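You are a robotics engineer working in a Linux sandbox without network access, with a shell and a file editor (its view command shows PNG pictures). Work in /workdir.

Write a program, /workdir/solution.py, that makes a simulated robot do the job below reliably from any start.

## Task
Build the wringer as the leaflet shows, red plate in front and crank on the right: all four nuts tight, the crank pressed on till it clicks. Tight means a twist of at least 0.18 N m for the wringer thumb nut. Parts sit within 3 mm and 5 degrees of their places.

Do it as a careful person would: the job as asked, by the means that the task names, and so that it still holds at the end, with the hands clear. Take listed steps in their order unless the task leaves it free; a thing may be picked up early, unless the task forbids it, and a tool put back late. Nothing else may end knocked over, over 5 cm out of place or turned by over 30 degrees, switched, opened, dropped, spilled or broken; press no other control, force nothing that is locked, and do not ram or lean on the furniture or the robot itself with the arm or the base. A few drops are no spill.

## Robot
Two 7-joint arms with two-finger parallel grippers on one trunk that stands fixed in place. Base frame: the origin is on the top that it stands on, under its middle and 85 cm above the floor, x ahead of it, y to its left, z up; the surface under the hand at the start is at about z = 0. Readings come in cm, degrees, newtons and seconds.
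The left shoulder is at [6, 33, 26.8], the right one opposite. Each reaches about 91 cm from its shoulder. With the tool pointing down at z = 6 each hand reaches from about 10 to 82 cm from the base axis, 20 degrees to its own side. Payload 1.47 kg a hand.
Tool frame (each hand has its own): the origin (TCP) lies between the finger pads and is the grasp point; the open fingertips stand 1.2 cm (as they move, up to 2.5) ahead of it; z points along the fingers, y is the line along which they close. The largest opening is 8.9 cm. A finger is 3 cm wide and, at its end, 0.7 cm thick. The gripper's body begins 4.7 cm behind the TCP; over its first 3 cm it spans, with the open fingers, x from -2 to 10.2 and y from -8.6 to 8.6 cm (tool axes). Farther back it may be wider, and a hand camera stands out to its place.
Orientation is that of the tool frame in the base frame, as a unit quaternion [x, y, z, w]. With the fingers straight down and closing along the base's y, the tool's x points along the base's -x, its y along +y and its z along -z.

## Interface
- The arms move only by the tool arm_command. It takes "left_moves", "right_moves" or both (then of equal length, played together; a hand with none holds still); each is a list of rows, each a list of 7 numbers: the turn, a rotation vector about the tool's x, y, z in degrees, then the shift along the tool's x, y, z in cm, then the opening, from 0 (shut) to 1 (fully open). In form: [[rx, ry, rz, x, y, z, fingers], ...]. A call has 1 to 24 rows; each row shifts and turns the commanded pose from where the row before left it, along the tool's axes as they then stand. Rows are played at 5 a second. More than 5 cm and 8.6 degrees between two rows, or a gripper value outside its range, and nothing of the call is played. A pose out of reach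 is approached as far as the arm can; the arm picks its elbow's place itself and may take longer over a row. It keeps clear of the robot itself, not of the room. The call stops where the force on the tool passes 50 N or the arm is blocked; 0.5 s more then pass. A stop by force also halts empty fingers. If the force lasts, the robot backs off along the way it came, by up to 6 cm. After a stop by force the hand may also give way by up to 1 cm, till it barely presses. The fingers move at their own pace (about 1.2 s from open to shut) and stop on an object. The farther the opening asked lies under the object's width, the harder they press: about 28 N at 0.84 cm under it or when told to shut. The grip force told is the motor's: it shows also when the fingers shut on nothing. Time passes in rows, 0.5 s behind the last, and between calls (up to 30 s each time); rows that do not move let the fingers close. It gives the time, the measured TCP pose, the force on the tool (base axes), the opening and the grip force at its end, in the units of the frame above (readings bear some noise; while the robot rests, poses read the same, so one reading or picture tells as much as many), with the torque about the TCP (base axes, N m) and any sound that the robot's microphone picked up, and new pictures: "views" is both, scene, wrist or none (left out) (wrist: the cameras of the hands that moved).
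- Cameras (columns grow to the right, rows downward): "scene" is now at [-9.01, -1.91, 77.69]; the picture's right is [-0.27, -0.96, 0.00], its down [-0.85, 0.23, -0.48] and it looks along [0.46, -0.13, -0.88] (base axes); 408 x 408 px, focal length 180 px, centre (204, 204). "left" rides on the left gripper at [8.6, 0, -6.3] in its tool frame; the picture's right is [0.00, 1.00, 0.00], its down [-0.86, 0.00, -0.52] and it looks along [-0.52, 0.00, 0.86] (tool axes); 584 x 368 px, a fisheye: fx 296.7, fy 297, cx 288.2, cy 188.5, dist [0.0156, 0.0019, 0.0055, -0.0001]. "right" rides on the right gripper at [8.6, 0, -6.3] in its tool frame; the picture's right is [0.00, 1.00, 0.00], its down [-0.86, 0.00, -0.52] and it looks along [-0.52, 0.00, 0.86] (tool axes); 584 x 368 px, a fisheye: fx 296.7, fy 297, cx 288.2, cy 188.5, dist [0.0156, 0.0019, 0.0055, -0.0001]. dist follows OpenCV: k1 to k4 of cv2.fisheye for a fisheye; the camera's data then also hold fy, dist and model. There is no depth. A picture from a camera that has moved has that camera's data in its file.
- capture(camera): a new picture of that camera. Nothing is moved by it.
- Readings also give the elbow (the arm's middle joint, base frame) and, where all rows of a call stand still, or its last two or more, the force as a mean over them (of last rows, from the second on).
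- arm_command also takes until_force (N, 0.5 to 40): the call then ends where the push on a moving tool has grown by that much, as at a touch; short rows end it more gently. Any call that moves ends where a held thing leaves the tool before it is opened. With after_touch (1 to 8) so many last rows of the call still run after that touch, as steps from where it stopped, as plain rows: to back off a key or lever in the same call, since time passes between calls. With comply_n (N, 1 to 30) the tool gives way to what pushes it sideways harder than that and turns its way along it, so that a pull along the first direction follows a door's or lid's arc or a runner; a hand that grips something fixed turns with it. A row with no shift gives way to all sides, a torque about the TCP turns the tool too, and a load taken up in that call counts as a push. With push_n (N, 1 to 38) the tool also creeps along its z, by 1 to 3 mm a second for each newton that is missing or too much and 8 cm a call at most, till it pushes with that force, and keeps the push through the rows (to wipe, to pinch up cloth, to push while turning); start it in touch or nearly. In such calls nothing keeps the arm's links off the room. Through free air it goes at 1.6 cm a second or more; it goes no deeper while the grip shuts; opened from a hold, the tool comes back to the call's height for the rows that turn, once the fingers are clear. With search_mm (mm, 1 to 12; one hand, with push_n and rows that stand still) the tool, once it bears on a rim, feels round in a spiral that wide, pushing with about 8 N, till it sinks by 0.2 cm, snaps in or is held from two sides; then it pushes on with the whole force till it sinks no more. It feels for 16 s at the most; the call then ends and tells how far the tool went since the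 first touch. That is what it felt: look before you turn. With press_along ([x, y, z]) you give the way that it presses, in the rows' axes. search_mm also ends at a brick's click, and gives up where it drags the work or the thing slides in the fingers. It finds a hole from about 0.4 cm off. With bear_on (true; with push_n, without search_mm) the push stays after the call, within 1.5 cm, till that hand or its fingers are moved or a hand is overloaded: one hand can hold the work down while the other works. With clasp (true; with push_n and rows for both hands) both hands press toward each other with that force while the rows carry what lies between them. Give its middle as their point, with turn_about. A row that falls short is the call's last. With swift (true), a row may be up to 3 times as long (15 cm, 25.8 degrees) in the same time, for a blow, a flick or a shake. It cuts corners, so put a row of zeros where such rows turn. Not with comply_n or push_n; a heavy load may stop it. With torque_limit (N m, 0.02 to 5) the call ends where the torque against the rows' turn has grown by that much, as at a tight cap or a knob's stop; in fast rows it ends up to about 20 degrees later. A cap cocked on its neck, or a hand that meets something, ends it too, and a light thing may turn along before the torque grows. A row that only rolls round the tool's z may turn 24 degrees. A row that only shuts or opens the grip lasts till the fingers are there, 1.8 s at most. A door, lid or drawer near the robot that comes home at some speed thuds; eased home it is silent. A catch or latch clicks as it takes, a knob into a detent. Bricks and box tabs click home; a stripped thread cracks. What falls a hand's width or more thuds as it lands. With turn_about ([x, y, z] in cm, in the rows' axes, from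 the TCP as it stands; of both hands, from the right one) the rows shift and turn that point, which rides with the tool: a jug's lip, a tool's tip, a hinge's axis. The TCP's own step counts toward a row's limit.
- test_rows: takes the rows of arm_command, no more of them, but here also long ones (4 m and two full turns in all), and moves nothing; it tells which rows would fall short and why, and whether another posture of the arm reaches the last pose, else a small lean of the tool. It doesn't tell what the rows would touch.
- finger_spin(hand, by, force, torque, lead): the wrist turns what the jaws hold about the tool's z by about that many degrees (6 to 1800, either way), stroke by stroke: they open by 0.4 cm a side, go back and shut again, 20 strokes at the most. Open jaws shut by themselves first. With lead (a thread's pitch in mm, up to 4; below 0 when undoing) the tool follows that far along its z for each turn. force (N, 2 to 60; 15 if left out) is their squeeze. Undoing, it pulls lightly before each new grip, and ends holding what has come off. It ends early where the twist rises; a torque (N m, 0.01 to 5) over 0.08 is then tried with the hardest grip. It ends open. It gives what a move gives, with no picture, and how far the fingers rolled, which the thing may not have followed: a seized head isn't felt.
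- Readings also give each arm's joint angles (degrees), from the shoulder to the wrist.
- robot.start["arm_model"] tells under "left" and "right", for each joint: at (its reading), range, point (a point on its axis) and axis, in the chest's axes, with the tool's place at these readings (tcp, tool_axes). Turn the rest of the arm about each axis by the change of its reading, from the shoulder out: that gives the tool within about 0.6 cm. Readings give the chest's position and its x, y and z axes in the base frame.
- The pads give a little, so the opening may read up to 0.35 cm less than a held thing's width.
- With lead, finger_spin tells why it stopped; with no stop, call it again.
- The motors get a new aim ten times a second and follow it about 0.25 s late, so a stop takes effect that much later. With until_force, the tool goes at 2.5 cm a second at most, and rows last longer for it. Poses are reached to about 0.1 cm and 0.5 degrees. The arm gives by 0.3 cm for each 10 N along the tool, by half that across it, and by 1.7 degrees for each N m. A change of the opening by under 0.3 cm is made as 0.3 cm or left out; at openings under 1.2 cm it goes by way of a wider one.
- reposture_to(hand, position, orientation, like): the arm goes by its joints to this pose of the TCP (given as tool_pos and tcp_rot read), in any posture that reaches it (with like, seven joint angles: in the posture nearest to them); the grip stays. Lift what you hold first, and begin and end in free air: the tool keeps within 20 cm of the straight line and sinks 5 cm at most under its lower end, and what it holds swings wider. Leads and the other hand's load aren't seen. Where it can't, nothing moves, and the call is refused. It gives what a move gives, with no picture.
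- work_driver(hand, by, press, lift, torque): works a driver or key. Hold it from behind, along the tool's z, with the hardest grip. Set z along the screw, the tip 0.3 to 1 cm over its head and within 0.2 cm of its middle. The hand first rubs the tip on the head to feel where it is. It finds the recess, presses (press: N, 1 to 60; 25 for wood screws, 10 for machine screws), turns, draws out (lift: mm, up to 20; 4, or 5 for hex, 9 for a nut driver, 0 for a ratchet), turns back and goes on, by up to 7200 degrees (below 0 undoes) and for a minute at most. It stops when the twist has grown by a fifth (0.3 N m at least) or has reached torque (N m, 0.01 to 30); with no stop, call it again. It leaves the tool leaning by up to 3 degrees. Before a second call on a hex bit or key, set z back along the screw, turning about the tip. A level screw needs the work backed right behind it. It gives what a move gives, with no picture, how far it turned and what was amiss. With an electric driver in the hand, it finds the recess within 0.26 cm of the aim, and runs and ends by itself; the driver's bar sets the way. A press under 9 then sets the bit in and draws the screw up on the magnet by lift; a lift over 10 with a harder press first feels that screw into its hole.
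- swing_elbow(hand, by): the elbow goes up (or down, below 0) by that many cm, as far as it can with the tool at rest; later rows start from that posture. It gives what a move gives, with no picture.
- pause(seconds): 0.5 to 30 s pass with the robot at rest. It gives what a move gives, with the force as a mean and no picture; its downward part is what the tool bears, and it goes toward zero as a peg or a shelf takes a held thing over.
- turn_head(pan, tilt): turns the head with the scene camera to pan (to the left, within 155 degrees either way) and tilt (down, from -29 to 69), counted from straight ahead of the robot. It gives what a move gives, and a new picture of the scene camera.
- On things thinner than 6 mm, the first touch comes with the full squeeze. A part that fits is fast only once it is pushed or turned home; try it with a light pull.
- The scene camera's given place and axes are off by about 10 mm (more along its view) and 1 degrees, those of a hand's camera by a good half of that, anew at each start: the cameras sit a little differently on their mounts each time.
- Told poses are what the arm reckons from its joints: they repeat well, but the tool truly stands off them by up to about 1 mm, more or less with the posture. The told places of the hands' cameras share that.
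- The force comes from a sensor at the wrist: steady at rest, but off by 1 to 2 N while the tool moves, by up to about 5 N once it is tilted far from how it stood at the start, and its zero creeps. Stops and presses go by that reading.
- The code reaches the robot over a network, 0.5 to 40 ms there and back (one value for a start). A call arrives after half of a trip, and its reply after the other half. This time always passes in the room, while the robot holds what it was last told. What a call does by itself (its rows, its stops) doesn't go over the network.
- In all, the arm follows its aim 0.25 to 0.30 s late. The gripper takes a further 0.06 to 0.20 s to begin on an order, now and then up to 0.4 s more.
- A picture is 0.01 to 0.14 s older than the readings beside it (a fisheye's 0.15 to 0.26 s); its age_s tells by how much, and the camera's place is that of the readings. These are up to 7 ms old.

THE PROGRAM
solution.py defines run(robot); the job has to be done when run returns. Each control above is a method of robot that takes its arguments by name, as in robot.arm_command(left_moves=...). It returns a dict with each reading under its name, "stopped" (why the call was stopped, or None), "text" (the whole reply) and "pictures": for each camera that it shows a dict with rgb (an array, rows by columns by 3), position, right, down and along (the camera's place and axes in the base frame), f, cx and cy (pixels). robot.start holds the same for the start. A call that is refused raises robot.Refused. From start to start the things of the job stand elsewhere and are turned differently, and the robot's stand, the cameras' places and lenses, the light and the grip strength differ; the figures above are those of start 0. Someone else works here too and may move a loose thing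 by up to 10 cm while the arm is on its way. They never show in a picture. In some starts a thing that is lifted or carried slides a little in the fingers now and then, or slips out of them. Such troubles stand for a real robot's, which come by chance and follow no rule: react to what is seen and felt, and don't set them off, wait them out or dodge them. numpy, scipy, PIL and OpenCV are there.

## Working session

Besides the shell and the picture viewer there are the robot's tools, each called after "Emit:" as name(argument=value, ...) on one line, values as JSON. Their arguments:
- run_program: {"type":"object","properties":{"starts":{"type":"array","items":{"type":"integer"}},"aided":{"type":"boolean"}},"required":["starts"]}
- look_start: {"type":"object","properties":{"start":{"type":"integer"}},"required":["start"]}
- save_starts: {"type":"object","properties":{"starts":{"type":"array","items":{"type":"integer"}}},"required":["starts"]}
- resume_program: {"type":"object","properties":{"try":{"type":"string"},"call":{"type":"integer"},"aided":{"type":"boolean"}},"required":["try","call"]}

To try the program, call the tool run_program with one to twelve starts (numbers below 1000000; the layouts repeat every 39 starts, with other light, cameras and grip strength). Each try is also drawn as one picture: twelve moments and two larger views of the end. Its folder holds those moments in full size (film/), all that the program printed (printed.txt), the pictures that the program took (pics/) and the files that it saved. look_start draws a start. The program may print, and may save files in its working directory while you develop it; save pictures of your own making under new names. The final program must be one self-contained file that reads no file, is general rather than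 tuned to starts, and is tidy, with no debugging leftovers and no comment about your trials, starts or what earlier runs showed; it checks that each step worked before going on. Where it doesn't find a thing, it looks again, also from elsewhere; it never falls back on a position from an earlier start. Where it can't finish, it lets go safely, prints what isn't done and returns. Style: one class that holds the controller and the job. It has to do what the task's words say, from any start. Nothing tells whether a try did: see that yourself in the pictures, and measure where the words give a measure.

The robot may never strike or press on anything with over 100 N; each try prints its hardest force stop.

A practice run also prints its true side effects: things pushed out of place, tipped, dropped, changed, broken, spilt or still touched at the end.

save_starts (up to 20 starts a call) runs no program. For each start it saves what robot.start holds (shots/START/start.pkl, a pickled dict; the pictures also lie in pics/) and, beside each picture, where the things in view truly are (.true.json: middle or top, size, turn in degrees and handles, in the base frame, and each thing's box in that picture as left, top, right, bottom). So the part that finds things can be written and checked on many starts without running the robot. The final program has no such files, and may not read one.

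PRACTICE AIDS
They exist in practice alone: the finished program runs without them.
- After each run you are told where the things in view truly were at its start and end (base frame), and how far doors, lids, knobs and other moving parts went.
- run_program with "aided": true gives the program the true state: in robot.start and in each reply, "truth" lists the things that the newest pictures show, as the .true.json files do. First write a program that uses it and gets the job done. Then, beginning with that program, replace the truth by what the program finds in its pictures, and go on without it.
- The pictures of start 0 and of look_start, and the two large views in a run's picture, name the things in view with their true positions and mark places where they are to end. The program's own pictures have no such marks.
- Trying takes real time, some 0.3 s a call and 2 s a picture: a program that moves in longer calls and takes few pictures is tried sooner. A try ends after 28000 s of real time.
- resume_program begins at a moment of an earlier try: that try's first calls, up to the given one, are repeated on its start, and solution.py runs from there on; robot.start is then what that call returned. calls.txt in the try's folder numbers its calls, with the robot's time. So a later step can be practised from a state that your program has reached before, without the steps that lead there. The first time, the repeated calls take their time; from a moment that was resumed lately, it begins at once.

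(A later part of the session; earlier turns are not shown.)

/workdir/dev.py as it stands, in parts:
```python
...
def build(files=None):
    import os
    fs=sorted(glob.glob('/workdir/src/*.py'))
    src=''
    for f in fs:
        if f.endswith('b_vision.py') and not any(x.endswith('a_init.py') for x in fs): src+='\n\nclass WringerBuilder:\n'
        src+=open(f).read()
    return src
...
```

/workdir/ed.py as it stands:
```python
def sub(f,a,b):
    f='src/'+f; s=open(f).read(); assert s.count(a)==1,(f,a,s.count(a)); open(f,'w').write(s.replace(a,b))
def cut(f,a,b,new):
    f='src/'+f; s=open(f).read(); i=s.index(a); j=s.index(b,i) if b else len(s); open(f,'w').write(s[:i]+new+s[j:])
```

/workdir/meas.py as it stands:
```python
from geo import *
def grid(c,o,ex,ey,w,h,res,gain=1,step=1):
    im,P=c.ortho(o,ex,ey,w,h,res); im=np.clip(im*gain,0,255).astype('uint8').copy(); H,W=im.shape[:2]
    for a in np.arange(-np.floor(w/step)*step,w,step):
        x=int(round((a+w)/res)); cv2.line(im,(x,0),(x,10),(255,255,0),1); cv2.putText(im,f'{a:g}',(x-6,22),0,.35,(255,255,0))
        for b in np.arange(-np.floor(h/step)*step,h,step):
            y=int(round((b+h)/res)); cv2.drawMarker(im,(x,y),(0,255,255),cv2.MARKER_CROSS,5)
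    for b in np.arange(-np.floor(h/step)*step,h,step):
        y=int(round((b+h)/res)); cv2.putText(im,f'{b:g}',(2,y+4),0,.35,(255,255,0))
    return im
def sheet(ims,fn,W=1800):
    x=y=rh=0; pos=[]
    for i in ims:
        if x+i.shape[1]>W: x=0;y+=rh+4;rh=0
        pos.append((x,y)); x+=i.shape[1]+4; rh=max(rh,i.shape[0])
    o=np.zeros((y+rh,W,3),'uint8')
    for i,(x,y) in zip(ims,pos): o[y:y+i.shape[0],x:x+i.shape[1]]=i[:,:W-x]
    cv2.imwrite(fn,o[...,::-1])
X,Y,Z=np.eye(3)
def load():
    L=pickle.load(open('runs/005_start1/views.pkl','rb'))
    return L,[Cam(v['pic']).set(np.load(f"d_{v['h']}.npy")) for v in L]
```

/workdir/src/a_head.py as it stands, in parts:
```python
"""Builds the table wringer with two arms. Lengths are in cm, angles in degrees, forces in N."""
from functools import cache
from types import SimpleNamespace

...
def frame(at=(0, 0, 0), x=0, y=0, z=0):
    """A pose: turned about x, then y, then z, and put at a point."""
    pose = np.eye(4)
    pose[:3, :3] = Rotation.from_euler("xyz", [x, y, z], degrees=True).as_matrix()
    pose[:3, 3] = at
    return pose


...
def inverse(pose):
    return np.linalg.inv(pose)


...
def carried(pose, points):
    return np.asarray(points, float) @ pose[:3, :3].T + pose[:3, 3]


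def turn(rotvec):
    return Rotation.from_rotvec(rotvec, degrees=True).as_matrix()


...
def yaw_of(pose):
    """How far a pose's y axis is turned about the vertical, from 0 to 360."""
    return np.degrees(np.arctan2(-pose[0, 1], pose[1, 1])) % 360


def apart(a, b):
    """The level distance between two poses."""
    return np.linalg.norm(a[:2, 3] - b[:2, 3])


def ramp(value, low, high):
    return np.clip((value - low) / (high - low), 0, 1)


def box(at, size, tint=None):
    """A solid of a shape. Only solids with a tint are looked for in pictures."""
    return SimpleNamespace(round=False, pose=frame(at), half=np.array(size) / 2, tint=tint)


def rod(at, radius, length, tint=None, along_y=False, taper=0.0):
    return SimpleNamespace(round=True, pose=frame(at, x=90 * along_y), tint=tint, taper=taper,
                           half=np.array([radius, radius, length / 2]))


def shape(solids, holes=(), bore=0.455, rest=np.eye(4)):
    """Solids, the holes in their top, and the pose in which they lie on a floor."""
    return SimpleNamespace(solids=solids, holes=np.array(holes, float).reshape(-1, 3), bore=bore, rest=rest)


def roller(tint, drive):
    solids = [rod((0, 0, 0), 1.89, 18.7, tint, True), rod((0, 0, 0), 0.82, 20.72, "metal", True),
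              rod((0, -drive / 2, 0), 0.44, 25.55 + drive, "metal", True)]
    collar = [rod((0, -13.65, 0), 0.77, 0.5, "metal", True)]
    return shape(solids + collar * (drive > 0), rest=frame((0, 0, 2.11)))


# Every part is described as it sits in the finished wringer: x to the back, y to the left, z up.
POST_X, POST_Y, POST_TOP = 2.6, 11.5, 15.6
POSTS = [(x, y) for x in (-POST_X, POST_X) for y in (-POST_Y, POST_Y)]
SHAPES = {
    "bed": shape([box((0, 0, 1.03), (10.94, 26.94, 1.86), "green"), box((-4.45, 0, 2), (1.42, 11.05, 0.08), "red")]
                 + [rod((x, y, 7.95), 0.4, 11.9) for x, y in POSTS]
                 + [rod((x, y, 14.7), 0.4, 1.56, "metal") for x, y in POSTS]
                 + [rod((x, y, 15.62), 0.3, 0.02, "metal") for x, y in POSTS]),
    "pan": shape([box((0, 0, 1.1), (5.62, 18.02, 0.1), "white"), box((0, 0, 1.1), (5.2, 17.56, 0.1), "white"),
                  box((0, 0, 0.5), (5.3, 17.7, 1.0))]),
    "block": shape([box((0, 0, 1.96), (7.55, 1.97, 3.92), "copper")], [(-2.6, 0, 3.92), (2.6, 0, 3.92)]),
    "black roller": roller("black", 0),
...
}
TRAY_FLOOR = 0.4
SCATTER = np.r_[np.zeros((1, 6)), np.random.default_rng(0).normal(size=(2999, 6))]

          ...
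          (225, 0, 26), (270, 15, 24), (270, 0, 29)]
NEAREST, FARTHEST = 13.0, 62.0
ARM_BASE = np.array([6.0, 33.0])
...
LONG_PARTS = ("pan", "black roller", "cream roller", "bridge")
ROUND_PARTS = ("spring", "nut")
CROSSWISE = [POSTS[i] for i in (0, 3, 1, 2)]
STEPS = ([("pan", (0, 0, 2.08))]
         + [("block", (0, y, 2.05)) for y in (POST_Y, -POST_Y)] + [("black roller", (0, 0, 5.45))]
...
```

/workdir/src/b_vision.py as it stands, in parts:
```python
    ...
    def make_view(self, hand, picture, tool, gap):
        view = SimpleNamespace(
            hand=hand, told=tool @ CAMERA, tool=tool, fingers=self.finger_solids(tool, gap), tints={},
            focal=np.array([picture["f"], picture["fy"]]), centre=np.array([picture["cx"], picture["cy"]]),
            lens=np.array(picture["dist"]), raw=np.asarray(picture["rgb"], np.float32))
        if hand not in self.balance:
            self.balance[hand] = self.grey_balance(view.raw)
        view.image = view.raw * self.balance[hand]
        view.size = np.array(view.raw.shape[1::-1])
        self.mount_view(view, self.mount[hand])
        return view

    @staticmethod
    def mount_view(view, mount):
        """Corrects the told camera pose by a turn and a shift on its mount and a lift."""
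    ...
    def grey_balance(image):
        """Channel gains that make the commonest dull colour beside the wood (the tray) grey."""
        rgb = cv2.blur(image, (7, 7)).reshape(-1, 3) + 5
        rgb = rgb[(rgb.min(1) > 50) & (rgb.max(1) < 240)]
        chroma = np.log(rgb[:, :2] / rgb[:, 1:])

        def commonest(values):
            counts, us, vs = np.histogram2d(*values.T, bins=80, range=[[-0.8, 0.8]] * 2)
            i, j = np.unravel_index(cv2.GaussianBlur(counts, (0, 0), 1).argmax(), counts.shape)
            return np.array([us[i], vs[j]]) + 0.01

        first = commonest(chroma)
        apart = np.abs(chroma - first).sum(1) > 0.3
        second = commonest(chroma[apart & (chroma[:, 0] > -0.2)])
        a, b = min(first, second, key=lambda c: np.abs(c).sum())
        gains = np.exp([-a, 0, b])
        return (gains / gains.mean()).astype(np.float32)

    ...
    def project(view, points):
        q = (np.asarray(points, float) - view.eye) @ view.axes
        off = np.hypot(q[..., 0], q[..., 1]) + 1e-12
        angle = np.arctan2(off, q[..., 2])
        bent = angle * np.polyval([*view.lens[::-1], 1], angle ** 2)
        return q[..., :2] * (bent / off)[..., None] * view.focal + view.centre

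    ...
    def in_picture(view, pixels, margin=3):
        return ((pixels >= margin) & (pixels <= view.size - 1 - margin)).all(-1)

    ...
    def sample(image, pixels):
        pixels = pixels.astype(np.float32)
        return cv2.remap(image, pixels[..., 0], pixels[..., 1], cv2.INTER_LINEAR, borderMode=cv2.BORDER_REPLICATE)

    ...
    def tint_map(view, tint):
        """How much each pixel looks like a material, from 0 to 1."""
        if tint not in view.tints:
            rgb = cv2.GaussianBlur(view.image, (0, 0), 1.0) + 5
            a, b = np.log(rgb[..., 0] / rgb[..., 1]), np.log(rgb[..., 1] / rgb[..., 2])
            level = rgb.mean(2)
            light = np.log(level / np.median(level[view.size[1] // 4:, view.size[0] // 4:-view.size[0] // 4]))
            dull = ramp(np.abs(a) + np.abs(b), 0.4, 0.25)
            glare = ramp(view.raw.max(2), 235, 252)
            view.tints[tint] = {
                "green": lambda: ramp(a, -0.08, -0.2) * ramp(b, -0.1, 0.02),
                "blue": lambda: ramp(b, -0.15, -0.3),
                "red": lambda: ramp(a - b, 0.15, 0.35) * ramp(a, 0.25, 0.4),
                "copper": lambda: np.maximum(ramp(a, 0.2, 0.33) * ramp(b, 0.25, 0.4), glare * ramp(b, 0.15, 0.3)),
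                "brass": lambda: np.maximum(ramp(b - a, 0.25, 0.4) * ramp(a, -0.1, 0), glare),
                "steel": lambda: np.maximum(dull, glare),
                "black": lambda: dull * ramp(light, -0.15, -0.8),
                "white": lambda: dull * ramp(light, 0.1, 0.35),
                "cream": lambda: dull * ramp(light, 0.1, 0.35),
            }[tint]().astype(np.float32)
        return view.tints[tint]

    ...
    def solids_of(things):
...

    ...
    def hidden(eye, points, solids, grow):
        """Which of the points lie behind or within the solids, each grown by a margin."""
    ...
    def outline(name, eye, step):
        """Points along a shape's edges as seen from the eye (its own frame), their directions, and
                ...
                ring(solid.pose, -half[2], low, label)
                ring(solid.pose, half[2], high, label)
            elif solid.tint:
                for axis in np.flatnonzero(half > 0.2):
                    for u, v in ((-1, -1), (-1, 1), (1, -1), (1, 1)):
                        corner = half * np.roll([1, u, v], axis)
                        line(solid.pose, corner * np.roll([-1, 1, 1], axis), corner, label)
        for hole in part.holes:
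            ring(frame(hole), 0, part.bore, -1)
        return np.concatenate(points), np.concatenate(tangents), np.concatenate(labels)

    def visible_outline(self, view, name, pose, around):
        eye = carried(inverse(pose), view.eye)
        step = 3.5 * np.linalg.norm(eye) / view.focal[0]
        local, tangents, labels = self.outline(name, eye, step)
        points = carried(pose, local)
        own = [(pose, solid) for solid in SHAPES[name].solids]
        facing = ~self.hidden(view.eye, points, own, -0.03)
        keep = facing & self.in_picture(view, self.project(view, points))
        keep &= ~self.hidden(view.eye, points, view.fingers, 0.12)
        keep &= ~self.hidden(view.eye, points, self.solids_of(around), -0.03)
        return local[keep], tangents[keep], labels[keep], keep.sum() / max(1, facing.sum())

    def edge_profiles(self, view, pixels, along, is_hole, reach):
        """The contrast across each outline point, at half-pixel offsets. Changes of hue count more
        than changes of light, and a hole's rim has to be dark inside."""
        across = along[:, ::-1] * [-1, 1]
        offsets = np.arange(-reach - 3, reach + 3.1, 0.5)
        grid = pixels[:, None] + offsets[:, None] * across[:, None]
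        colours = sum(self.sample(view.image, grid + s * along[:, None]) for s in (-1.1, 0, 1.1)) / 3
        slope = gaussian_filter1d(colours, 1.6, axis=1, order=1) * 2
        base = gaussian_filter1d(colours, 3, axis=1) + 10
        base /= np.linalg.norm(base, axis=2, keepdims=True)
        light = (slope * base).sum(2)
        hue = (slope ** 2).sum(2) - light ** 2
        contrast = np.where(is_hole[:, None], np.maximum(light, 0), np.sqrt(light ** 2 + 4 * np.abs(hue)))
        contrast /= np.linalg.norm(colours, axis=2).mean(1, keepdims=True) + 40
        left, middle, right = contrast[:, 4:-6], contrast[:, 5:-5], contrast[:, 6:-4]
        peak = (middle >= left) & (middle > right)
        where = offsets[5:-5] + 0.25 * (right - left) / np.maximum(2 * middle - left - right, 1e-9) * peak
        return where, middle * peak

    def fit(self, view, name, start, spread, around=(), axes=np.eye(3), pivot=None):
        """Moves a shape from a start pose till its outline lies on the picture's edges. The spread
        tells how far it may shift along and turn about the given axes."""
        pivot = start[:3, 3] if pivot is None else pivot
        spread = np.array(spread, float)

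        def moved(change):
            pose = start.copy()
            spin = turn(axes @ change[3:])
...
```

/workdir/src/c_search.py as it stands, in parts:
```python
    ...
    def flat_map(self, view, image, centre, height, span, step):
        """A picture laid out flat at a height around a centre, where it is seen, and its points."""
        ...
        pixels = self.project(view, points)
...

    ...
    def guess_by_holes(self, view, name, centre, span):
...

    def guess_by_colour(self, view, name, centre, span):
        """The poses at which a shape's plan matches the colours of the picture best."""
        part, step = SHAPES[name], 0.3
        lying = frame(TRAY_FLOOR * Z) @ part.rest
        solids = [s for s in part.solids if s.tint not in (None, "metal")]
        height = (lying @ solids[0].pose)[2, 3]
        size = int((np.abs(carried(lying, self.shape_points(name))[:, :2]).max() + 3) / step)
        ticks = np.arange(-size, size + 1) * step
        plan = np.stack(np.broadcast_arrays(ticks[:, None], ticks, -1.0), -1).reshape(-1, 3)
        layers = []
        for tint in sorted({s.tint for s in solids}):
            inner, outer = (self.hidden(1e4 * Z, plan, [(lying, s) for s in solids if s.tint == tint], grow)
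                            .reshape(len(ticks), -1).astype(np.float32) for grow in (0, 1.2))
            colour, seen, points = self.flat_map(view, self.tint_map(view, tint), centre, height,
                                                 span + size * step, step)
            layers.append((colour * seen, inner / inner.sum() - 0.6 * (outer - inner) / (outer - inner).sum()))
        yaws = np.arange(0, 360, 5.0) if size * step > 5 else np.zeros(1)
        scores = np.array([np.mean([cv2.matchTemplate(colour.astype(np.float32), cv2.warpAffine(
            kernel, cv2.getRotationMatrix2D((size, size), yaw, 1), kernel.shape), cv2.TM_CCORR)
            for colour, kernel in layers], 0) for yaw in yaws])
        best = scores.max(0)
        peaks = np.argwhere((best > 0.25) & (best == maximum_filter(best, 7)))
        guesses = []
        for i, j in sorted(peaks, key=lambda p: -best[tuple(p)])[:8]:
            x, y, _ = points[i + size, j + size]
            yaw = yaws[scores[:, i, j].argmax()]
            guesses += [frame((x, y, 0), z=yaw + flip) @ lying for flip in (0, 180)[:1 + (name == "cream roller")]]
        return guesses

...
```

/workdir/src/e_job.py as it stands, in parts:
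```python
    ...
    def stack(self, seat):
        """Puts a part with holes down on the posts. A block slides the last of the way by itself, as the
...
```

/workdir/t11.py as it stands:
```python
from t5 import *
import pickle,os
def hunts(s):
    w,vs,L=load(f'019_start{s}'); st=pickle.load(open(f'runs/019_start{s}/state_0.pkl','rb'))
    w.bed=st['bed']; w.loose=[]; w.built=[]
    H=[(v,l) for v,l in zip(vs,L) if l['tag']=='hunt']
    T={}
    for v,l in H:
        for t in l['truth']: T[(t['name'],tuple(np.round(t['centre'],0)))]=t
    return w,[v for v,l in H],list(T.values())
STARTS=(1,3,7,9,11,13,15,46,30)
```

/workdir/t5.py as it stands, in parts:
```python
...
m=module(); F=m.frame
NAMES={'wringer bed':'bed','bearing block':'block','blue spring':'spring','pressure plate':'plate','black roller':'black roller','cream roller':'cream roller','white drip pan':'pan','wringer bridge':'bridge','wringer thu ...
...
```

View /workdir/v/a.png

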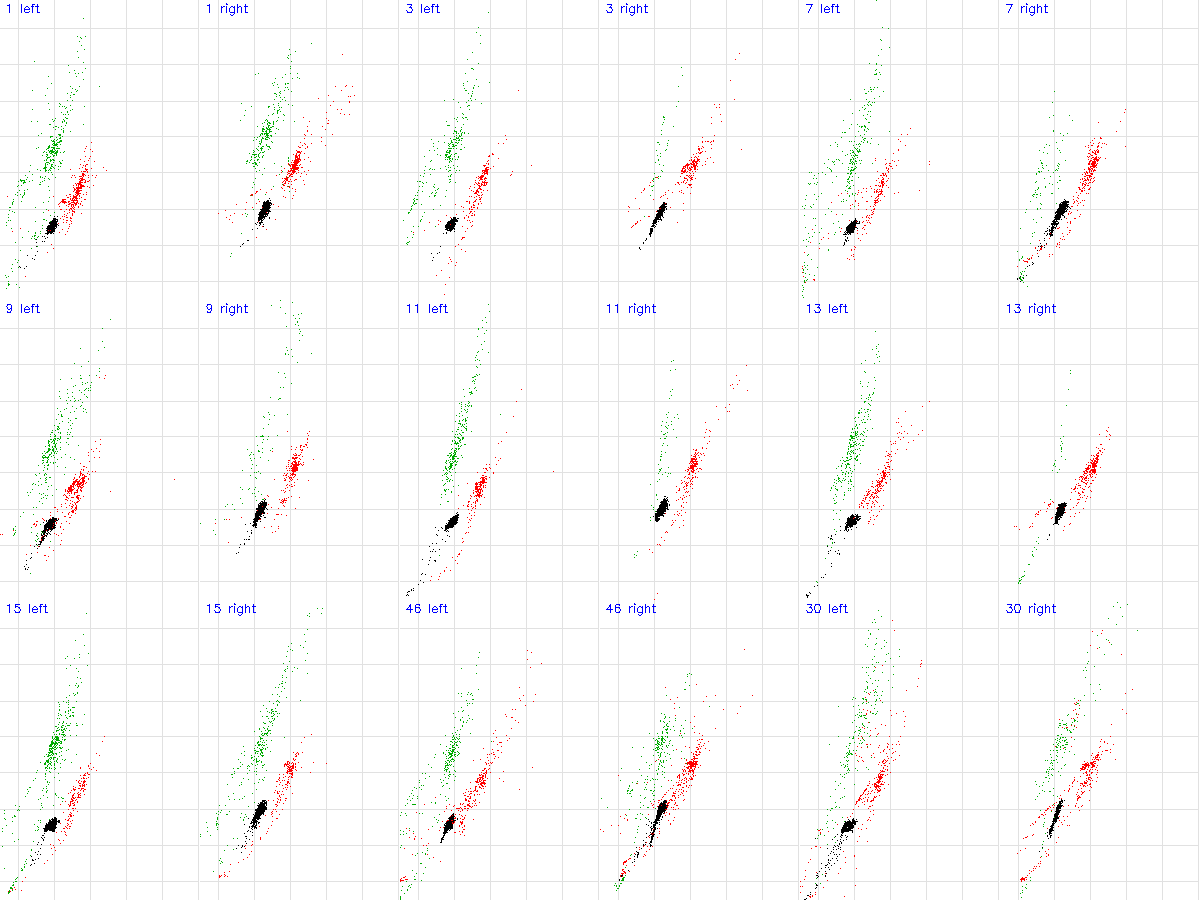

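```bash
cd /workdir; python - <<'E'
from ed import *
# ---- shapes
cut('a_head.py','def roller(','# Every part','''def roller(tint, drive):
    solids = [rod((0, 0, 0), 1.89, 18.7, tint, True), rod((0, 0, 0), 0.86, 20.72, "metal", True),
              rod((0, -drive / 2, 0), 0.47, 25.55 + drive, "metal", True)]
    collar = [rod((0, -13.65, 0), 0.77, 0.5, "metal", True)]
    return shape(solids + collar * (drive > 0), rest=2.11)


''')
cut('a_head.py','def shape(','def roller(','''def shape(solids, holes=(), bore=0.455, rest=0.0, tilts=(0,)):
    """Solids (the main one first), the holes in their top, the height of their origin in a tray, and the
    tilts about x at which they may lie after a fall."""
    points = [np.zeros((0, 3))]
    for solid in solids:
        grid = np.stack(np.meshgrid(*[np.linspace(-h, h, 3 + 2 * int(h / 0.7)) for h in solid.half]), -1).reshape(-1, 3)
        if solid.round:
            grid[:, :2] /= np.maximum(1, np.hypot(*grid[:, :2].T) / solid.half[0])[:, None]
        points.append(carried(solid.pose, grid))
    return SimpleNamespace(solids=solids, holes=np.reshape(holes, (-1, 3)), bore=bore, rest=rest, tilts=tilts,
                           points=np.concatenate(points), middle=solids[0].pose[:3, 3] if solids else None)


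''')
cut('a_head.py','    "block": shape(','    "stub"','''    "block": shape([box((0, 0, 1.96), (7.55, 1.97, 3.92), "copper"), box((0, 0, 3.42), (1.15, 1.97, 1), "metal")],
                   [(-2.6, 0, 3.92), (2.6, 0, 3.92)], tilts=(0, 30, 60, 90, 120, 150, 180)),
    "black roller": roller("black", 0),
    "cream roller": roller("cream", 2.7),
    "plate": shape([box((0, 0, 0.5), (7.55, 2, 1), "steel")], [(-2.6, 0, 1), (2.6, 0, 1)], tilts=(0, 30, 60, 90)),
    "spring": shape([rod((0, 0, 1.15), 0.79, 1.97, "blue")], [(0, 0, 2.14)], 0.47, tilts=(0, 45, 90)),
    "bridge": shape([box((0, 0, 0.38), (2.75, 21, 0.76), "green"), box((0, 0, 1.5), (1.35, 8.9, 1.76), "green")]
                    + [box((0, y, 0.4), (7.55, 2.15, 0.8), "green") for y in (-POST_Y, POST_Y)],
                    [(x, y, 0.8) for x, y in POSTS]),
    "nut": shape([rod((0, 0, 0.99), 1.3, 0.83, "brass"), rod((0, 0, 0.3), 0.7, 0.6, "metal")], [(0, 0, 1.41)], 0.38,
                 tilts=(0, 45, 90, 135, 180)),
    "crank": shape([rod((0, -1.03, 0), 1.05, 2.06, "green", True), box((-3, -0.38, 0), (4.4, 0.76, 1.22), "green"),
                    rod((-5.9, -0.38, 0), 1.0, 0.76, "green", True),
                    rod((-5.9, -2.87, 0), 0.88, 4.2, "red", True, 0.2)], rest=1.12, tilts=(0, -45, -90, -135, 180)),
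''')
sub('a_head.py','from functools import cache\n','')
sub('a_head.py','def apart(a, b):','''def tilt_of(pose):
    return np.degrees(np.arccos(np.clip(pose[2, 2], -1, 1)))


def apart(a, b):''')
sub('a_head.py','TRAY_FLOOR = 0.4\n','''TRAY_FLOOR = 0.4
''')
sub('a_head.py','def box(at','''def points_of(name, pose):
    return carried(pose, SHAPES[name].points)


def middle_of(name, pose):
    return carried(pose, SHAPES[name].middle)


def box(at''')
# ---- vision
sub('b_vision.py','''        view.image = view.raw * self.balance[hand]
''','''        gains, view.wood = self.balance[hand]
        view.image = view.raw * gains
''')
sub('b_vision.py','''        """Channel gains that make the commonest dull colour beside the wood (the tray) grey."""''','''        """Channel gains that make the trays grey, and how red the table's wood then is."""''')
cut('b_vision.py','        apart = np.abs(chroma','    @staticmethod\n    def project','''        second = commonest(chroma[(np.abs(chroma - first).sum(1) > 0.3) & (chroma[:, 0] > -0.2)])
        grey, wood = sorted((first, second), key=sum)
        gains = np.exp([-grey[0], 0, grey[1]])
        return (gains / gains.mean()).astype(np.float32), np.clip(wood[0] - grey[0], 0.15, 0.3)

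''')
sub('b_vision.py','''                "copper": lambda: np.maximum(ramp(a, 0.2, 0.33) * ramp(b, 0.25, 0.4), glare * ramp(b, 0.15, 0.3)),
                "brass": lambda: np.maximum(ramp(b - a, 0.25, 0.4) * ramp(a, -0.1, 0), glare),
''','''                "copper": lambda: (np.maximum(ramp(a / view.wood, 1.2, 1.45), glare) * ramp(b - 0.5 * a, 0.05, 0.2)
                                   * ramp(b - 2 * a, 0.35, 0.15)),
                "brass": lambda: np.maximum(ramp(b - 1.7 * a, 0.08, 0.2) * ramp(a, -0.12, -0.04), glare),
''')
sub('b_vision.py','''            ring(frame(hole), 0, part.bore, -1)
''','''            ring(frame(hole), 0, part.bore, -1)
            if part.solids:
                ring(frame(hole * [1, 1, 0], x=180), 0, part.bore, -1)
''')
cut('b_vision.py','    def visible_outline(','    def edge_profiles','''    def trace(self, view, name, pose, nearby, around):
        """The part of a shape's outline that a picture shows, and how it moves across itself when the
        pose changes to each of the nearby ones."""
        eye = carried(inverse(pose), view.eye)
        local, tangents, labels = self.outline(name, eye, 3.5 * np.linalg.norm(eye) / view.focal[0])
        points = carried(pose, local)
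        facing = ~self.hidden(view.eye, points, [(pose, solid) for solid in SHAPES[name].solids], -0.03)
        keep = facing & self.in_picture(view, self.project(view, points))
        keep &= ~self.hidden(view.eye, points, view.fingers, 0.12)
        keep &= ~self.hidden(view.eye, points, self.solids_of(around), -0.03)
        local, tangents, labels, pixels = local[keep], tangents[keep], labels[keep], self.project(view, points[keep])
        along = self.project(view, carried(pose, local + 0.01 * tangents)) - pixels
        along /= np.linalg.norm(along, axis=1, keepdims=True) + 1e-12
        slopes = [((self.project(view, carried(other, local)) - pixels) * along[:, ::-1]) @ [-1, 1] for other in nearby]
        return SimpleNamespace(view=view, pixels=pixels, along=along, is_hole=labels < 0, slopes=np.transpose(slopes),
                               groups=2 * labels + (np.abs(tangents[:, 1]) > 0.9), share=keep.sum() / max(1, facing.sum()))

''')
sub('b_vision.py','''    def edge_profiles(self, view, pixels, along, is_hole, reach):''','''    def edge_profiles(self, trace, reach):''')
sub('b_vision.py','''        across = along[:, ::-1] * [-1, 1]
        offsets = np.arange(-reach - 3, reach + 3.1, 0.5)
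        grid = pixels[:, None] + offsets[:, None] * across[:, None]
        colours = sum(self.sample(view.image, grid + s * along[:, None]) for s in (-1.1, 0, 1.1)) / 3
''','''        offsets, along = np.arange(-reach - 3, reach + 3.1, 0.5), trace.along[:, None]
        grid = trace.pixels[:, None] + offsets[:, None] * along[..., ::-1] * [-1, 1]
        colours = sum(self.sample(trace.view.image, grid + s * along) for s in (-1.1, 0, 1.1)) / 3
''')
sub('b_vision.py','np.where(is_hole[:, None], np.maximum','np.where(trace.is_hole[:, None], np.maximum')
cut('b_vision.py','    def fit(self',None,'''    def fit(self, views, name, start, spread, around=(), axes=np.eye(3), pivot=None):
        """Moves a shape from a start pose till its outline lies on the pictures' edges. The spread
        tells how far it may shift along and turn about the given axes."""
        pivot = start[:3, 3] if pivot is None else pivot
        spread = np.array(spread, float)

        def moved(change):
            pose = start.copy()
            spin = turn(axes @ change[3:])
            pose[:3, :3] = spin @ start[:3, :3]
            pose[:3, 3] = pivot + spin @ (start[:3, 3] - pivot) + axes @ change[:3]
            return pose

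        change = np.zeros(6)
        found = SimpleNamespace(name=name, pose=start, change=change, edges=0.0, holes=0.0, tint=0.0, seen=0.0)
        for scatter in (1.0, 0.5, 0, 0):
            nearby = [moved(change + 0.01 * unit) for unit in np.eye(6)]
            traces = [self.trace(view, name, moved(change), nearby, around) for view in views]
            traces = [trace for trace in traces if len(trace.pixels) >= 8]
            if not traces:
                return found
            slopes = np.concatenate([trace.slopes for trace in traces]) / 0.01
            is_hole = np.concatenate([trace.is_hole for trace in traces])
            trials = SCATTER[:1 + int(scatter * 2999)] * spread * scatter
            offsets = trials @ slopes.T
            reach = min(np.ceil(np.percentile(np.abs(offsets[:300]), 98)), 25) + 3
            where, strength = map(np.concatenate, zip(*[self.edge_profiles(trace, reach) for trace in traces]))
            rows, worth = np.arange(len(slopes)), np.where(is_hole, 4, 1)
            support = gaussian_filter1d(np.sqrt(ramp(strength, 0.012, 0.15)), 2.5, axis=1, mode="constant") * 6
            columns = np.clip(np.round(2 * offsets).astype(int) + where.shape[1] // 2, 0, where.shape[1] - 1)
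            step = trials[(support[rows, columns] @ worth - (((change + trials) / spread) ** 2).sum(1)).argmax()]
            for trust in (1.6, 1.1, 0.8, 0.6, 0.6):
                miss = where - (slopes @ step)[:, None]
                best = (np.sqrt(strength) * np.exp(-0.25 * (miss / trust) ** 2)).argmax(1)
                miss, sharp = miss[rows, best], strength[rows, best]
                weight = ramp(sharp, 0.01, 0.06) * worth / (1 + (miss / trust) ** 2) ** 2
                normal = slopes.T @ (slopes * weight[:, None]) + np.diag(spread ** -2)
                step = step + np.linalg.solve(normal, slopes.T @ (weight * miss) - (change + step) / spread ** 2)
            change = change + step
        met = (np.abs(miss) < 1.2) * ramp(sharp, 0.012, 0.03)
        groups = np.concatenate([trace.groups for trace in traces])
        found.pose, found.change = moved(change), change
        found.seen = sum(trace.share for trace in traces) / len(views)
        found.edges = np.average(met, weights=(groups[:, None] == groups).sum(1) ** -0.6)
        found.holes = met[is_hole].mean() if is_hole.any() else 0.0
        found.tint = self.tint_share(views, name, found.pose, around)
        found.debug = [(views.index(t.view) if 0 else [v is t.view for v in views].index(True), t.pixels) for t in traces], miss, sharp
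        return found

    def tint_share(self, views, name, pose, around):
        """The share of a shape's pictures that has the colour it should have (of its worst colour)."""
        spots = np.stack(np.meshgrid(*[np.linspace(-0.65, 0.65, 4)] * 3), -1).reshape(-1, 3)
        values = {}
        for view, solid in product(views, SHAPES[name].solids):
            if solid.tint not in (None, "metal"):
                points = carried(pose @ solid.pose, spots * solid.half)
                pixels = self.project(view, points)
                keep = self.in_picture(view, pixels)
                keep &= ~self.hidden(view.eye, points, view.fingers + self.solids_of(around), 0.05)
                if keep.sum() > 5:
                    seen = self.sample(self.tint_map(view, solid.tint), pixels[keep][None])[0]
                    values.setdefault(solid.tint, []).extend(seen)
        return min((np.mean(v) for v in values.values()), default=0.0)
''')
sub('a_head.py','from types import','from itertools import product\nfrom types import')
# ---- search
cut('c_search.py','    def guess_by_colour(',None,'''    def guess_by_colour(self, view, name, centre, span, around, floor=TRAY_FLOOR, tilt=0):
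        """The poses at which a shape's plan matches the colours of the picture best."""
        part, step = SHAPES[name], 0.3
        lying = frame(x=tilt) @ frame(-part.middle)
        lying[2, 3] = floor + (-points_of(name, frame(x=tilt))[:, 2].min() if tilt else part.rest)
        solids = [s for s in part.solids if s.tint not in (None, "metal")]
        size = int((np.abs(points_of(name, lying)[:, :2]).max() + 3) / step)
        ticks = np.arange(-size, size + 1) * step
        plan = np.stack(np.broadcast_arrays(ticks[:, None], ticks, -1.0), -1).reshape(-1, 3)
        layers = []
        for tint in sorted({s.tint for s in solids}):
            inner, outer = (self.hidden(1e4 * Z, plan, [(lying, s) for s in solids if s.tint == tint], grow)
                            .reshape(len(ticks), -1).astype(np.float32) for grow in (0, 1.2))
            colour, seen, points = self.flat_map(view, self.tint_map(view, tint), centre, middle_of(name, lying)[2],
                                                 span + size * step, step)
            seen &= colour > 0.1
            seen[seen] = ~self.hidden(view.eye, points[seen], self.solids_of(around), 0.15)
            layers.append((colour * seen, inner / inner.sum() - 0.6 * (outer - inner) / (outer - inner).sum()))
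        yaws = np.zeros(1) if name in ROUND_PARTS else np.arange(0, 360, 5.0)
        scores = np.array([np.mean([cv2.matchTemplate(colour.astype(np.float32), cv2.warpAffine(
            kernel, cv2.getRotationMatrix2D((size, size), yaw, 1), kernel.shape), cv2.TM_CCORR)
            for colour, kernel in layers], 0) for yaw in yaws])
        best = scores.max(0)
        peaks = np.argwhere((best > 0.25) & (best == maximum_filter(best, 7)))
        return [frame(points[i + size, j + size] * [1, 1, 0], z=yaws[scores[:, i, j].argmax()]) @ lying
                for i, j in sorted(peaks, key=lambda p: -best[tuple(p)])[:8]]

    def floor_under(self, view, name, pose):
        """The height of what a thing lies on: the grey of a tray around it, or the table's wood."""
        if name == "bed":
            return 0.0
        points = points_of(name, pose)
        outward = points[:, :2] - points[:, :2].mean(0)
        outward /= np.linalg.norm(outward, axis=1, keepdims=True) + 1e-9
        ring = np.c_[points[:, :2] + 1.2 * outward, np.zeros(len(points))]
        open_floor = ~self.hidden(view.eye, ring, [(pose, s) for s in SHAPES[name].solids] + view.fingers, 0.3)
        colour = self.sample(view.image, self.project(view, ring)[None])[0][open_floor] + 5
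        wood = np.log(colour[:, 0] / colour[:, 2]) > 0.3
        return 0.0 if wood.sum() > 0.7 * len(wood) else TRAY_FLOOR

    def fit_standing(self, view, name, guess, spread, around=()):
        pose = guess.copy()
        for _ in range(2):
            pose[2, 3] = self.floor_under(view, name, pose) + SHAPES[name].rest
            found = self.fit([view], name, pose, [spread, spread, 0.01, 0.1, 0.1, 2], around)
            if found.edges < 0.3:
                break
            pose, spread = found.pose.copy(), 0.25
        return found

    @staticmethod
    def convincing(found, seen=0.7, edges=0.64):
        holes = found.holes > 0.5 or found.name not in HOLED_PARTS
        tint = found.tint > 0.4 or found.tint > 0.1 and found.edges > 0.85
        return found.seen >= seen and found.edges > edges and tint and holes

    def search(self, view, name, centre, span, around=()):
        """All things of a kind that stand upright within a span of the centre, the clearest first."""
        if name in HOLED_PARTS:
            guesses, spread = self.guess_by_holes(view, name, centre, span), 0.15
        else:
            guesses, spread = self.guess_by_colour(view, name, centre, span, around), 0.3 if name == "spring" else 0.8
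        if name == "cream roller":
            guesses += [pose @ frame(z=180) for pose in guesses]
        fits = [self.fit_standing(view, name, pose, spread, around) for pose in guesses
                if NEAREST < pose[0, 3] < FARTHEST and self.tint_share([view], name, pose, around) > 0.1]
        things = []
        for found in sorted(filter(self.convincing, fits), key=lambda f: -f.edges):
            if all(apart(found.pose, other.pose) > 1.5 for other in things):
                things.append(found)
        return things

    def likely_poses(self, views, name, centre, span, around):
        """Rough poses of what has a part's colour and size and is not among the things around."""
        poses = [found.pose for view in views for found in self.search(view, name, centre, span, around)]
        tilts = (0, -90) if len(SHAPES[name].tilts) > 1 and name not in ROUND_PARTS else (0,)
        rough = [pose for view, floor, tilt in product(views, (0.2, 2.0), tilts)
                 for pose in self.guess_by_colour(view, name, centre, span, around, floor, tilt)]
        shares = np.array([self.tint_share(views, name, pose, around) for pose in rough])
        distinct = []
        for pose in poses + [rough[i] for i in np.argsort(-shares) if shares[i] > 0.5]:
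            middle = middle_of(name, pose)
            if NEAREST < middle[0] < FARTHEST and all(np.linalg.norm((middle - middle_of(name, other))[:2]) > 2.5
                                                      for other in distinct):
                distinct.append(pose)
        return distinct

    def identify(self, views, name, rough, around):
        """Fits a part to the pictures at a rough pose, whichever way up it lies there."""
        part, middle = SHAPES[name], middle_of(name, rough)
        sway = 4 if name in LONG_PARTS else 8

        def fit(start, scale):
            spread = np.array([0.3, 0.3, 0.5, sway, sway, sway]) * scale
            return self.fit(views, name, start, spread, around, pivot=middle_of(name, start))

        fits = [fit(frame(middle, x=tilt, z=yaw_of(rough @ frame(z=90)) - 90 + yaw) @ frame(-part.middle), 1)
                for tilt in part.tilts for yaw in range(0, 360, 30 if name in ROUND_PARTS and tilt % 180 else 180)
                if name != "crank" or yaw == 0]
        fits.sort(key=lambda found: -found.edges * (found.tint > 0.3))
        return max((fit(found.pose, scale) for found in fits[:5] for scale in (1, 0.4)),
                   key=lambda found: found.edges * (found.tint > 0.3))
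''')
sub('a_head.py','ROUND_PARTS = ("spring", "nut")\n','ROUND_PARTS = ("spring", "nut")\nHOLED_PARTS = ("block", "plate", "nut")\n')
sub('a_head.py','NEAREST, FARTHEST = 13.0, 62.0','NEAREST, FARTHEST = 8.0, 62.0')
E
cat > t12.py <<'E'
# offline stray identification against truth
from t11 import *
import time
NAMES['wringer crank']='crank'
want=sys.argv[1].split(','); tiles=[]
starts=[int(s) for s in sys.argv[2].split(',')] if len(sys.argv)>2 else STARTS
for s in starts:
    w,H,T=hunts(s)
    for t in T:
        n=NAMES.get(t['name']); c=np.array(t['centre'])
        if n not in want or (t['tilt']==0 and t['foot_top_z'][0]==0.4 and n!='nut' and c[0]>31.3 and abs(c[1]-w.bed.pose[1,3])>36): continue
        def q(v):
            px=w.project(v,c[None]); return np.linalg.norm(v.eye-c)+100*(not w.in_picture(v,px,40)[0])+100*w.hidden(v.eye,c[None],v.fingers,1.0)[0]
        V=sorted(H,key=q)[:3]; t0=time.time(); around=[w.bed]
        R=w.likely_poses(V,n,c,3,around); R=[r for r in R if np.linalg.norm((m.middle_of(n,r)-c)[:2])<(4 if n in('crank',) or n in m.LONG_PARTS else 2.2)]
        if not R: print(s,n,c,t['tilt'],'NO PLACE'); continue
        f=w.identify(V,n,R[0],around); P=m.points_of(n,f.pose); cc=m.carried(f.pose,(m.SHAPES[n].points.min(0)+m.SHAPES[n].points.max(0))/2)
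        print(s,n,c,'tilt',t['tilt'],'| got',round(m.tilt_of(f.pose)),'err',(cc-c).round(2),f'e{f.edges:.2f} t{f.tint:.2f} s{f.seen:.2f} low {P[:,2].min():.2f} {time.time()-t0:.0f}s',flush=True)
E
(python t12.py block > v/o1.txt 2>&1 &) ; timeout 560 python t12.py spring > v/o2.txt 2>&1; cat v/o1.txt v/o2.txt
```

```text
1 block [32.6  3.   1.9] tilt 58 | got 120 err [-0.03 -0.07  0.12] e0.62 t0.99 s0.86 low -0.07 5s
1 block [ 33.3 -29.    1. ] tilt 90 | got 90 err [-0.02  0.06  0.07] e0.70 t1.00 s0.93 low 0.04 5s
1 block [ 34.7 -57.3   2.1] tilt 87 | got 89 err [-0.02  0.04 -0.07] e0.64 t1.00 s1.00 low 0.48 6s
3 block [45.4  0.3  1.7] tilt 95 | got 95 err [-0.05 -0.02  0.01] e0.77 t1.00 s1.00 low 0.05 5s
3 block [ 29.7 -30.8   1. ] tilt 90 | got 90 err [ 0.01 -0.    0.06] e0.71 t0.99 s0.98 low 0.06 5s
7 block [43.2 16.2  2.4] tilt 0 | got 180 err [-0.03  0.07 -0.02] e0.78 t0.88 s1.00 low 0.41 5s
7 block [ 40.2 -48.6   2. ] tilt 70 | got 113 err [ 0.01 -0.22  0.36] e0.71 t0.98 s0.74 low 0.65 4s
9 block [31.7  0.4  3. ] tilt 90 | got 91 err [ 0.07 -0.05 -0.54] e0.55 t0.98 s0.93 low 0.74 4s
9 block [41.7 21.7  2.4] tilt 0 | got 180 err [-0.01  0.   -0.01] e0.84 t0.91 s1.00 low 0.42 5s
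9 block [ 48.5 -55.8   1.4] tilt 90 | got 94 err [-0.1   0.05  0.  ] e0.80 t1.00 s1.00 low 0.23 4s
9 block [ 35.8 -29.1   1.9] tilt 124 | got 125 err [-0.06  0.02  0.09] e0.82 t0.99 s0.97 low 0.03 4s
11 block [32.8 18.1  2.9] tilt 91 | got 85 err [-0.13  0.1  -0.11] e0.64 t0.91 s1.00 low 0.16 5s
11 block [ 53.9 -23.9   1. ] tilt 90 | got 90 err [0.03 0.03 0.23] e0.66 t1.00 s1.00 low 0.06 4s
13 block [32.2  7.3  1.6] tilt 69 | got 68 err [-0.   -0.04  0.09] e0.80 t1.00 s0.96 low 0.03 5s
13 block [ 36.7 -47.8   1.9] tilt 74 | got 73 err [-0.06  0.03  0.09] e0.83 t1.00 s1.00 low 0.47 5s
15 block [ 31.9 -48.4   2.4] tilt 180 | got 179 err [-0.1   0.09 -0.15] e0.65 t0.79 s1.00 low 0.28 6s
1 spring [28.1 11.3  1.2] tilt 90 | got 96 err [-0.88  0.07 -0.37] e0.73 t0.76 s1.00 low -0.06 3s
1 spring [25.   2.1  1.1] tilt 0 | got 1 err [ 0.04  0.11 -0.25] e0.83 t0.97 s1.00 low -0.15 3s
1 spring [ 29.6 -58.    1.5] tilt 0 | got 2 err [-0.02  0.04  0.01] e0.91 t0.87 s1.00 low 0.50 4s
3 spring [35.2  2.5  1.1] tilt 0 | got 1 err [-0.03  0.05  0.06] e0.99 t0.94 s1.00 low 0.16 3s
3 spring [ 40.2 -34.4   1.1] tilt 0 | got 1 err [0.04 0.05 0.03] e0.95 t0.96 s1.00 low 0.14 3s
3 spring [ 32.5 -26.2   2.9] tilt 90 | got 99 err [-0.05  0.05  0.05] e0.71 t0.99 s1.00 low 2.02 3s
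7 spring [34.8 16.9  1.2] tilt 90 | got 102 err [0.52 0.01 0.02] e0.64 t0.91 s1.00 low 0.25 3s
7 spring [30.3 21.1  1.2] tilt 90 | got 101 err [-0.09 -0.07 -0.28] e0.67 t0.99 s1.00 low -0.04 3s
7 spring [ 31.9 -52.3   1.5] tilt 0 | got 1 err [0.04 0.02 0.08] e0.93 t1.00 s1.00 low 0.58 3s
9 spring [31.9 25.4  1.2] tilt 90 | got 96 err [ 0.01 -0.04  0.28] e0.70 t1.00 s1.00 low 0.59 3s
9 spring [ 38.5 -37.1   1.2] tilt 90 | got 41 err [-0.4   0.13 -0.26] e0.56 t0.48 s1.00 low -0.31 3s
9 spring [ 35.5 -33.1   1.1] tilt 180 | got 1 err [ 0.05 -0.    0.03] e0.98 t0.90 s1.00 low 0.13 2s
11 spring [40.6  4.9  0.8] tilt 90 | got 102 err [-0.01 -0.05 -0.02] e0.75 t0.96 s1.00 low -0.20 3s
11 spring [32.4 14.8  3.7] tilt 23 | got 41 err [ 0.46 -0.41 -1.03] e0.60 t0.79 s1.00 low 1.41 3s
11 spring [ 30.8 -49.8   1.5] tilt 0 | got 2 err [0.   0.02 0.03] e0.87 t0.98 s1.00 low 0.51 3s
11 spring [ 30.8 -55.1   1.5] tilt 0 | got 1 err [0.04 0.09 0.02] e0.89 t0.97 s1.00 low 0.53 3s
13 spring [ 9.7 -2.2  0.8] tilt 90 | got 101 err [-0.16  0.08 -0.15] e0.90 t0.96 s1.00 low -0.31 3s
13 spring [40.6  2.7  0.8] tilt 90 | got 101 err [0.03 0.   0.05] e0.73 t0.96 s1.00 low -0.12 3s
13 spring [ 31.3 -55.    1.5] tilt 0 | got 1 err [ 0.06 -0.03  0.06] e0.95 t0.99 s1.00 low 0.56 3s
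15 spring [30.5 27.7  1.5] tilt 0 | got 3 err [-0.12 -0.05  0.02] e0.64 t0.96 s1.00 low 0.49 3s
15 spring [ 22.  -53.2   1.5] tilt 180 | got 1 err [ 0.14 -0.17 -0.11] e0.76 t0.97 s0.78 low 0.40 2s
15 spring [ 8.  15.4  0.8] tilt 90 | got 102 err [ 0.13  0.39 -0.03] e0.76 t0.96 s0.67 low -0.20 2s
46 spring [33.4 -2.8  0.8] tilt 90 | got 10 err [1.94 0.01 0.34] e0.81 t0.71 s0.88 low 0.03 3s
46 spring [35.5 -2.8  1.1] tilt 180 | got 10 err [-0.16  0.01  0.04] e0.81 t0.71 s0.88 low 0.03 3s
30 spring [27.9  6.3  1.1] tilt 0 | got 3 err [-0.01 -0.06  0.08] e0.99 t0.96 s0.96 low 0.15 3s
30 spring [ 25.4 -25.6   0.8] tilt 90 | got 9 err [-0.34 -0.1   0.07] e0.64 t0.42 s0.92 low -0.23 3s
30 spring [ 28.6 -37.    1.5] tilt 180 | got 1 err [-0.08 -0.02 -0.05] e0.85 t0.86 s1.00 low 0.44 3s
```

```bash
cd /workdir; cat >> dev.py <<'E'
def overlay(w,view,name,pose,sc=5,pad=12,around=()):
    tr=w.trace(view,name,pose,[pose],around); px=tr.pixels
    if not len(px): return np.zeros((10,10,3),'uint8')
    im=cv2.resize(np.clip(view.image,0,255).astype('uint8'),None,fx=sc,fy=sc,interpolation=cv2.INTER_CUBIC); raw=im.copy()
    for p in px: cv2.circle(im,tuple(int(v*8) for v in (p+.5)*sc-.5),10,(0,255,0),-1,cv2.LINE_AA,3)
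    a=np.maximum(px.min(0)-pad,0).astype(int)*sc; b=(px.max(0)+pad).astype(int)*sc
    return np.ascontiguousarray(np.hstack([x[a[1]:b[1],a[0]:b[0]][::-1,::-1] for x in (raw,im)]))
def mosaic(ims,path,width=1400):
    rows=[[]]
    for i in ims:
        if sum(x.shape[1]+4 for x in rows[-1])+i.shape[1]>width and rows[-1]: rows.append([])
        rows[-1].append(i)
    H=sum(max(x.shape[0] for x in r)+4 for r in rows); o=np.zeros((H,max(width,max(i.shape[1] for i in ims)),3),'uint8'); y=0
    for r in rows:
        x=0
        for i in r: o[y:y+i.shape[0],x:x+i.shape[1]]=i; x+=i.shape[1]+4
        y+=max(i.shape[0] for i in r)+4
    cv2.imwrite(path,o[...,::-1])
E
cat > t13.py <<'E'
from t11 import *
ims=[]
for s,n,c in eval(sys.argv[1]):
    w,H,T=hunts(s); c=np.array(c)
    def q(v):
        px=w.project(v,c[None]); return np.linalg.norm(v.eye-c)+100*(not w.in_picture(v,px,40)[0])+100*w.hidden(v.eye,c[None],v.fingers,1.0)[0]
    V=sorted(H,key=q)[:3]; R=w.likely_poses(V,n,c,3,[w.bed]); R.sort(key=lambda r:np.linalg.norm((m.middle_of(n,r)-c)[:2]))
    f=w.identify(V,n,R[0],[w.bed]); print(s,n,m.tilt_of(f.pose),f.edges)
    ims+=[overlay(w,v,n,f.pose,int(sys.argv[2]),8) for v in V[:int(sys.argv[3])]]
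mosaic(ims,'v/a.png')
E
python t13.py "[(7,'block',(43.2,16.2,2.4)),(3,'block',(29.7,-30.8,1)),(13,'block',(32.2,7.3,1.6)),(11,'spring',(40.6,4.9,.8)),(7,'spring',(30.3,21.1,1.2))]" 4 2
```

```text
7 block 179.76773028104597 0.781413895362827
3 block 90.15774477524423 0.7055828781794552
13 block 67.8917150611086 0.7979940590024737
11 spring 102.34795895911866 0.7462508830427804
7 spring 101.05536067154772 0.6716477131215344
```

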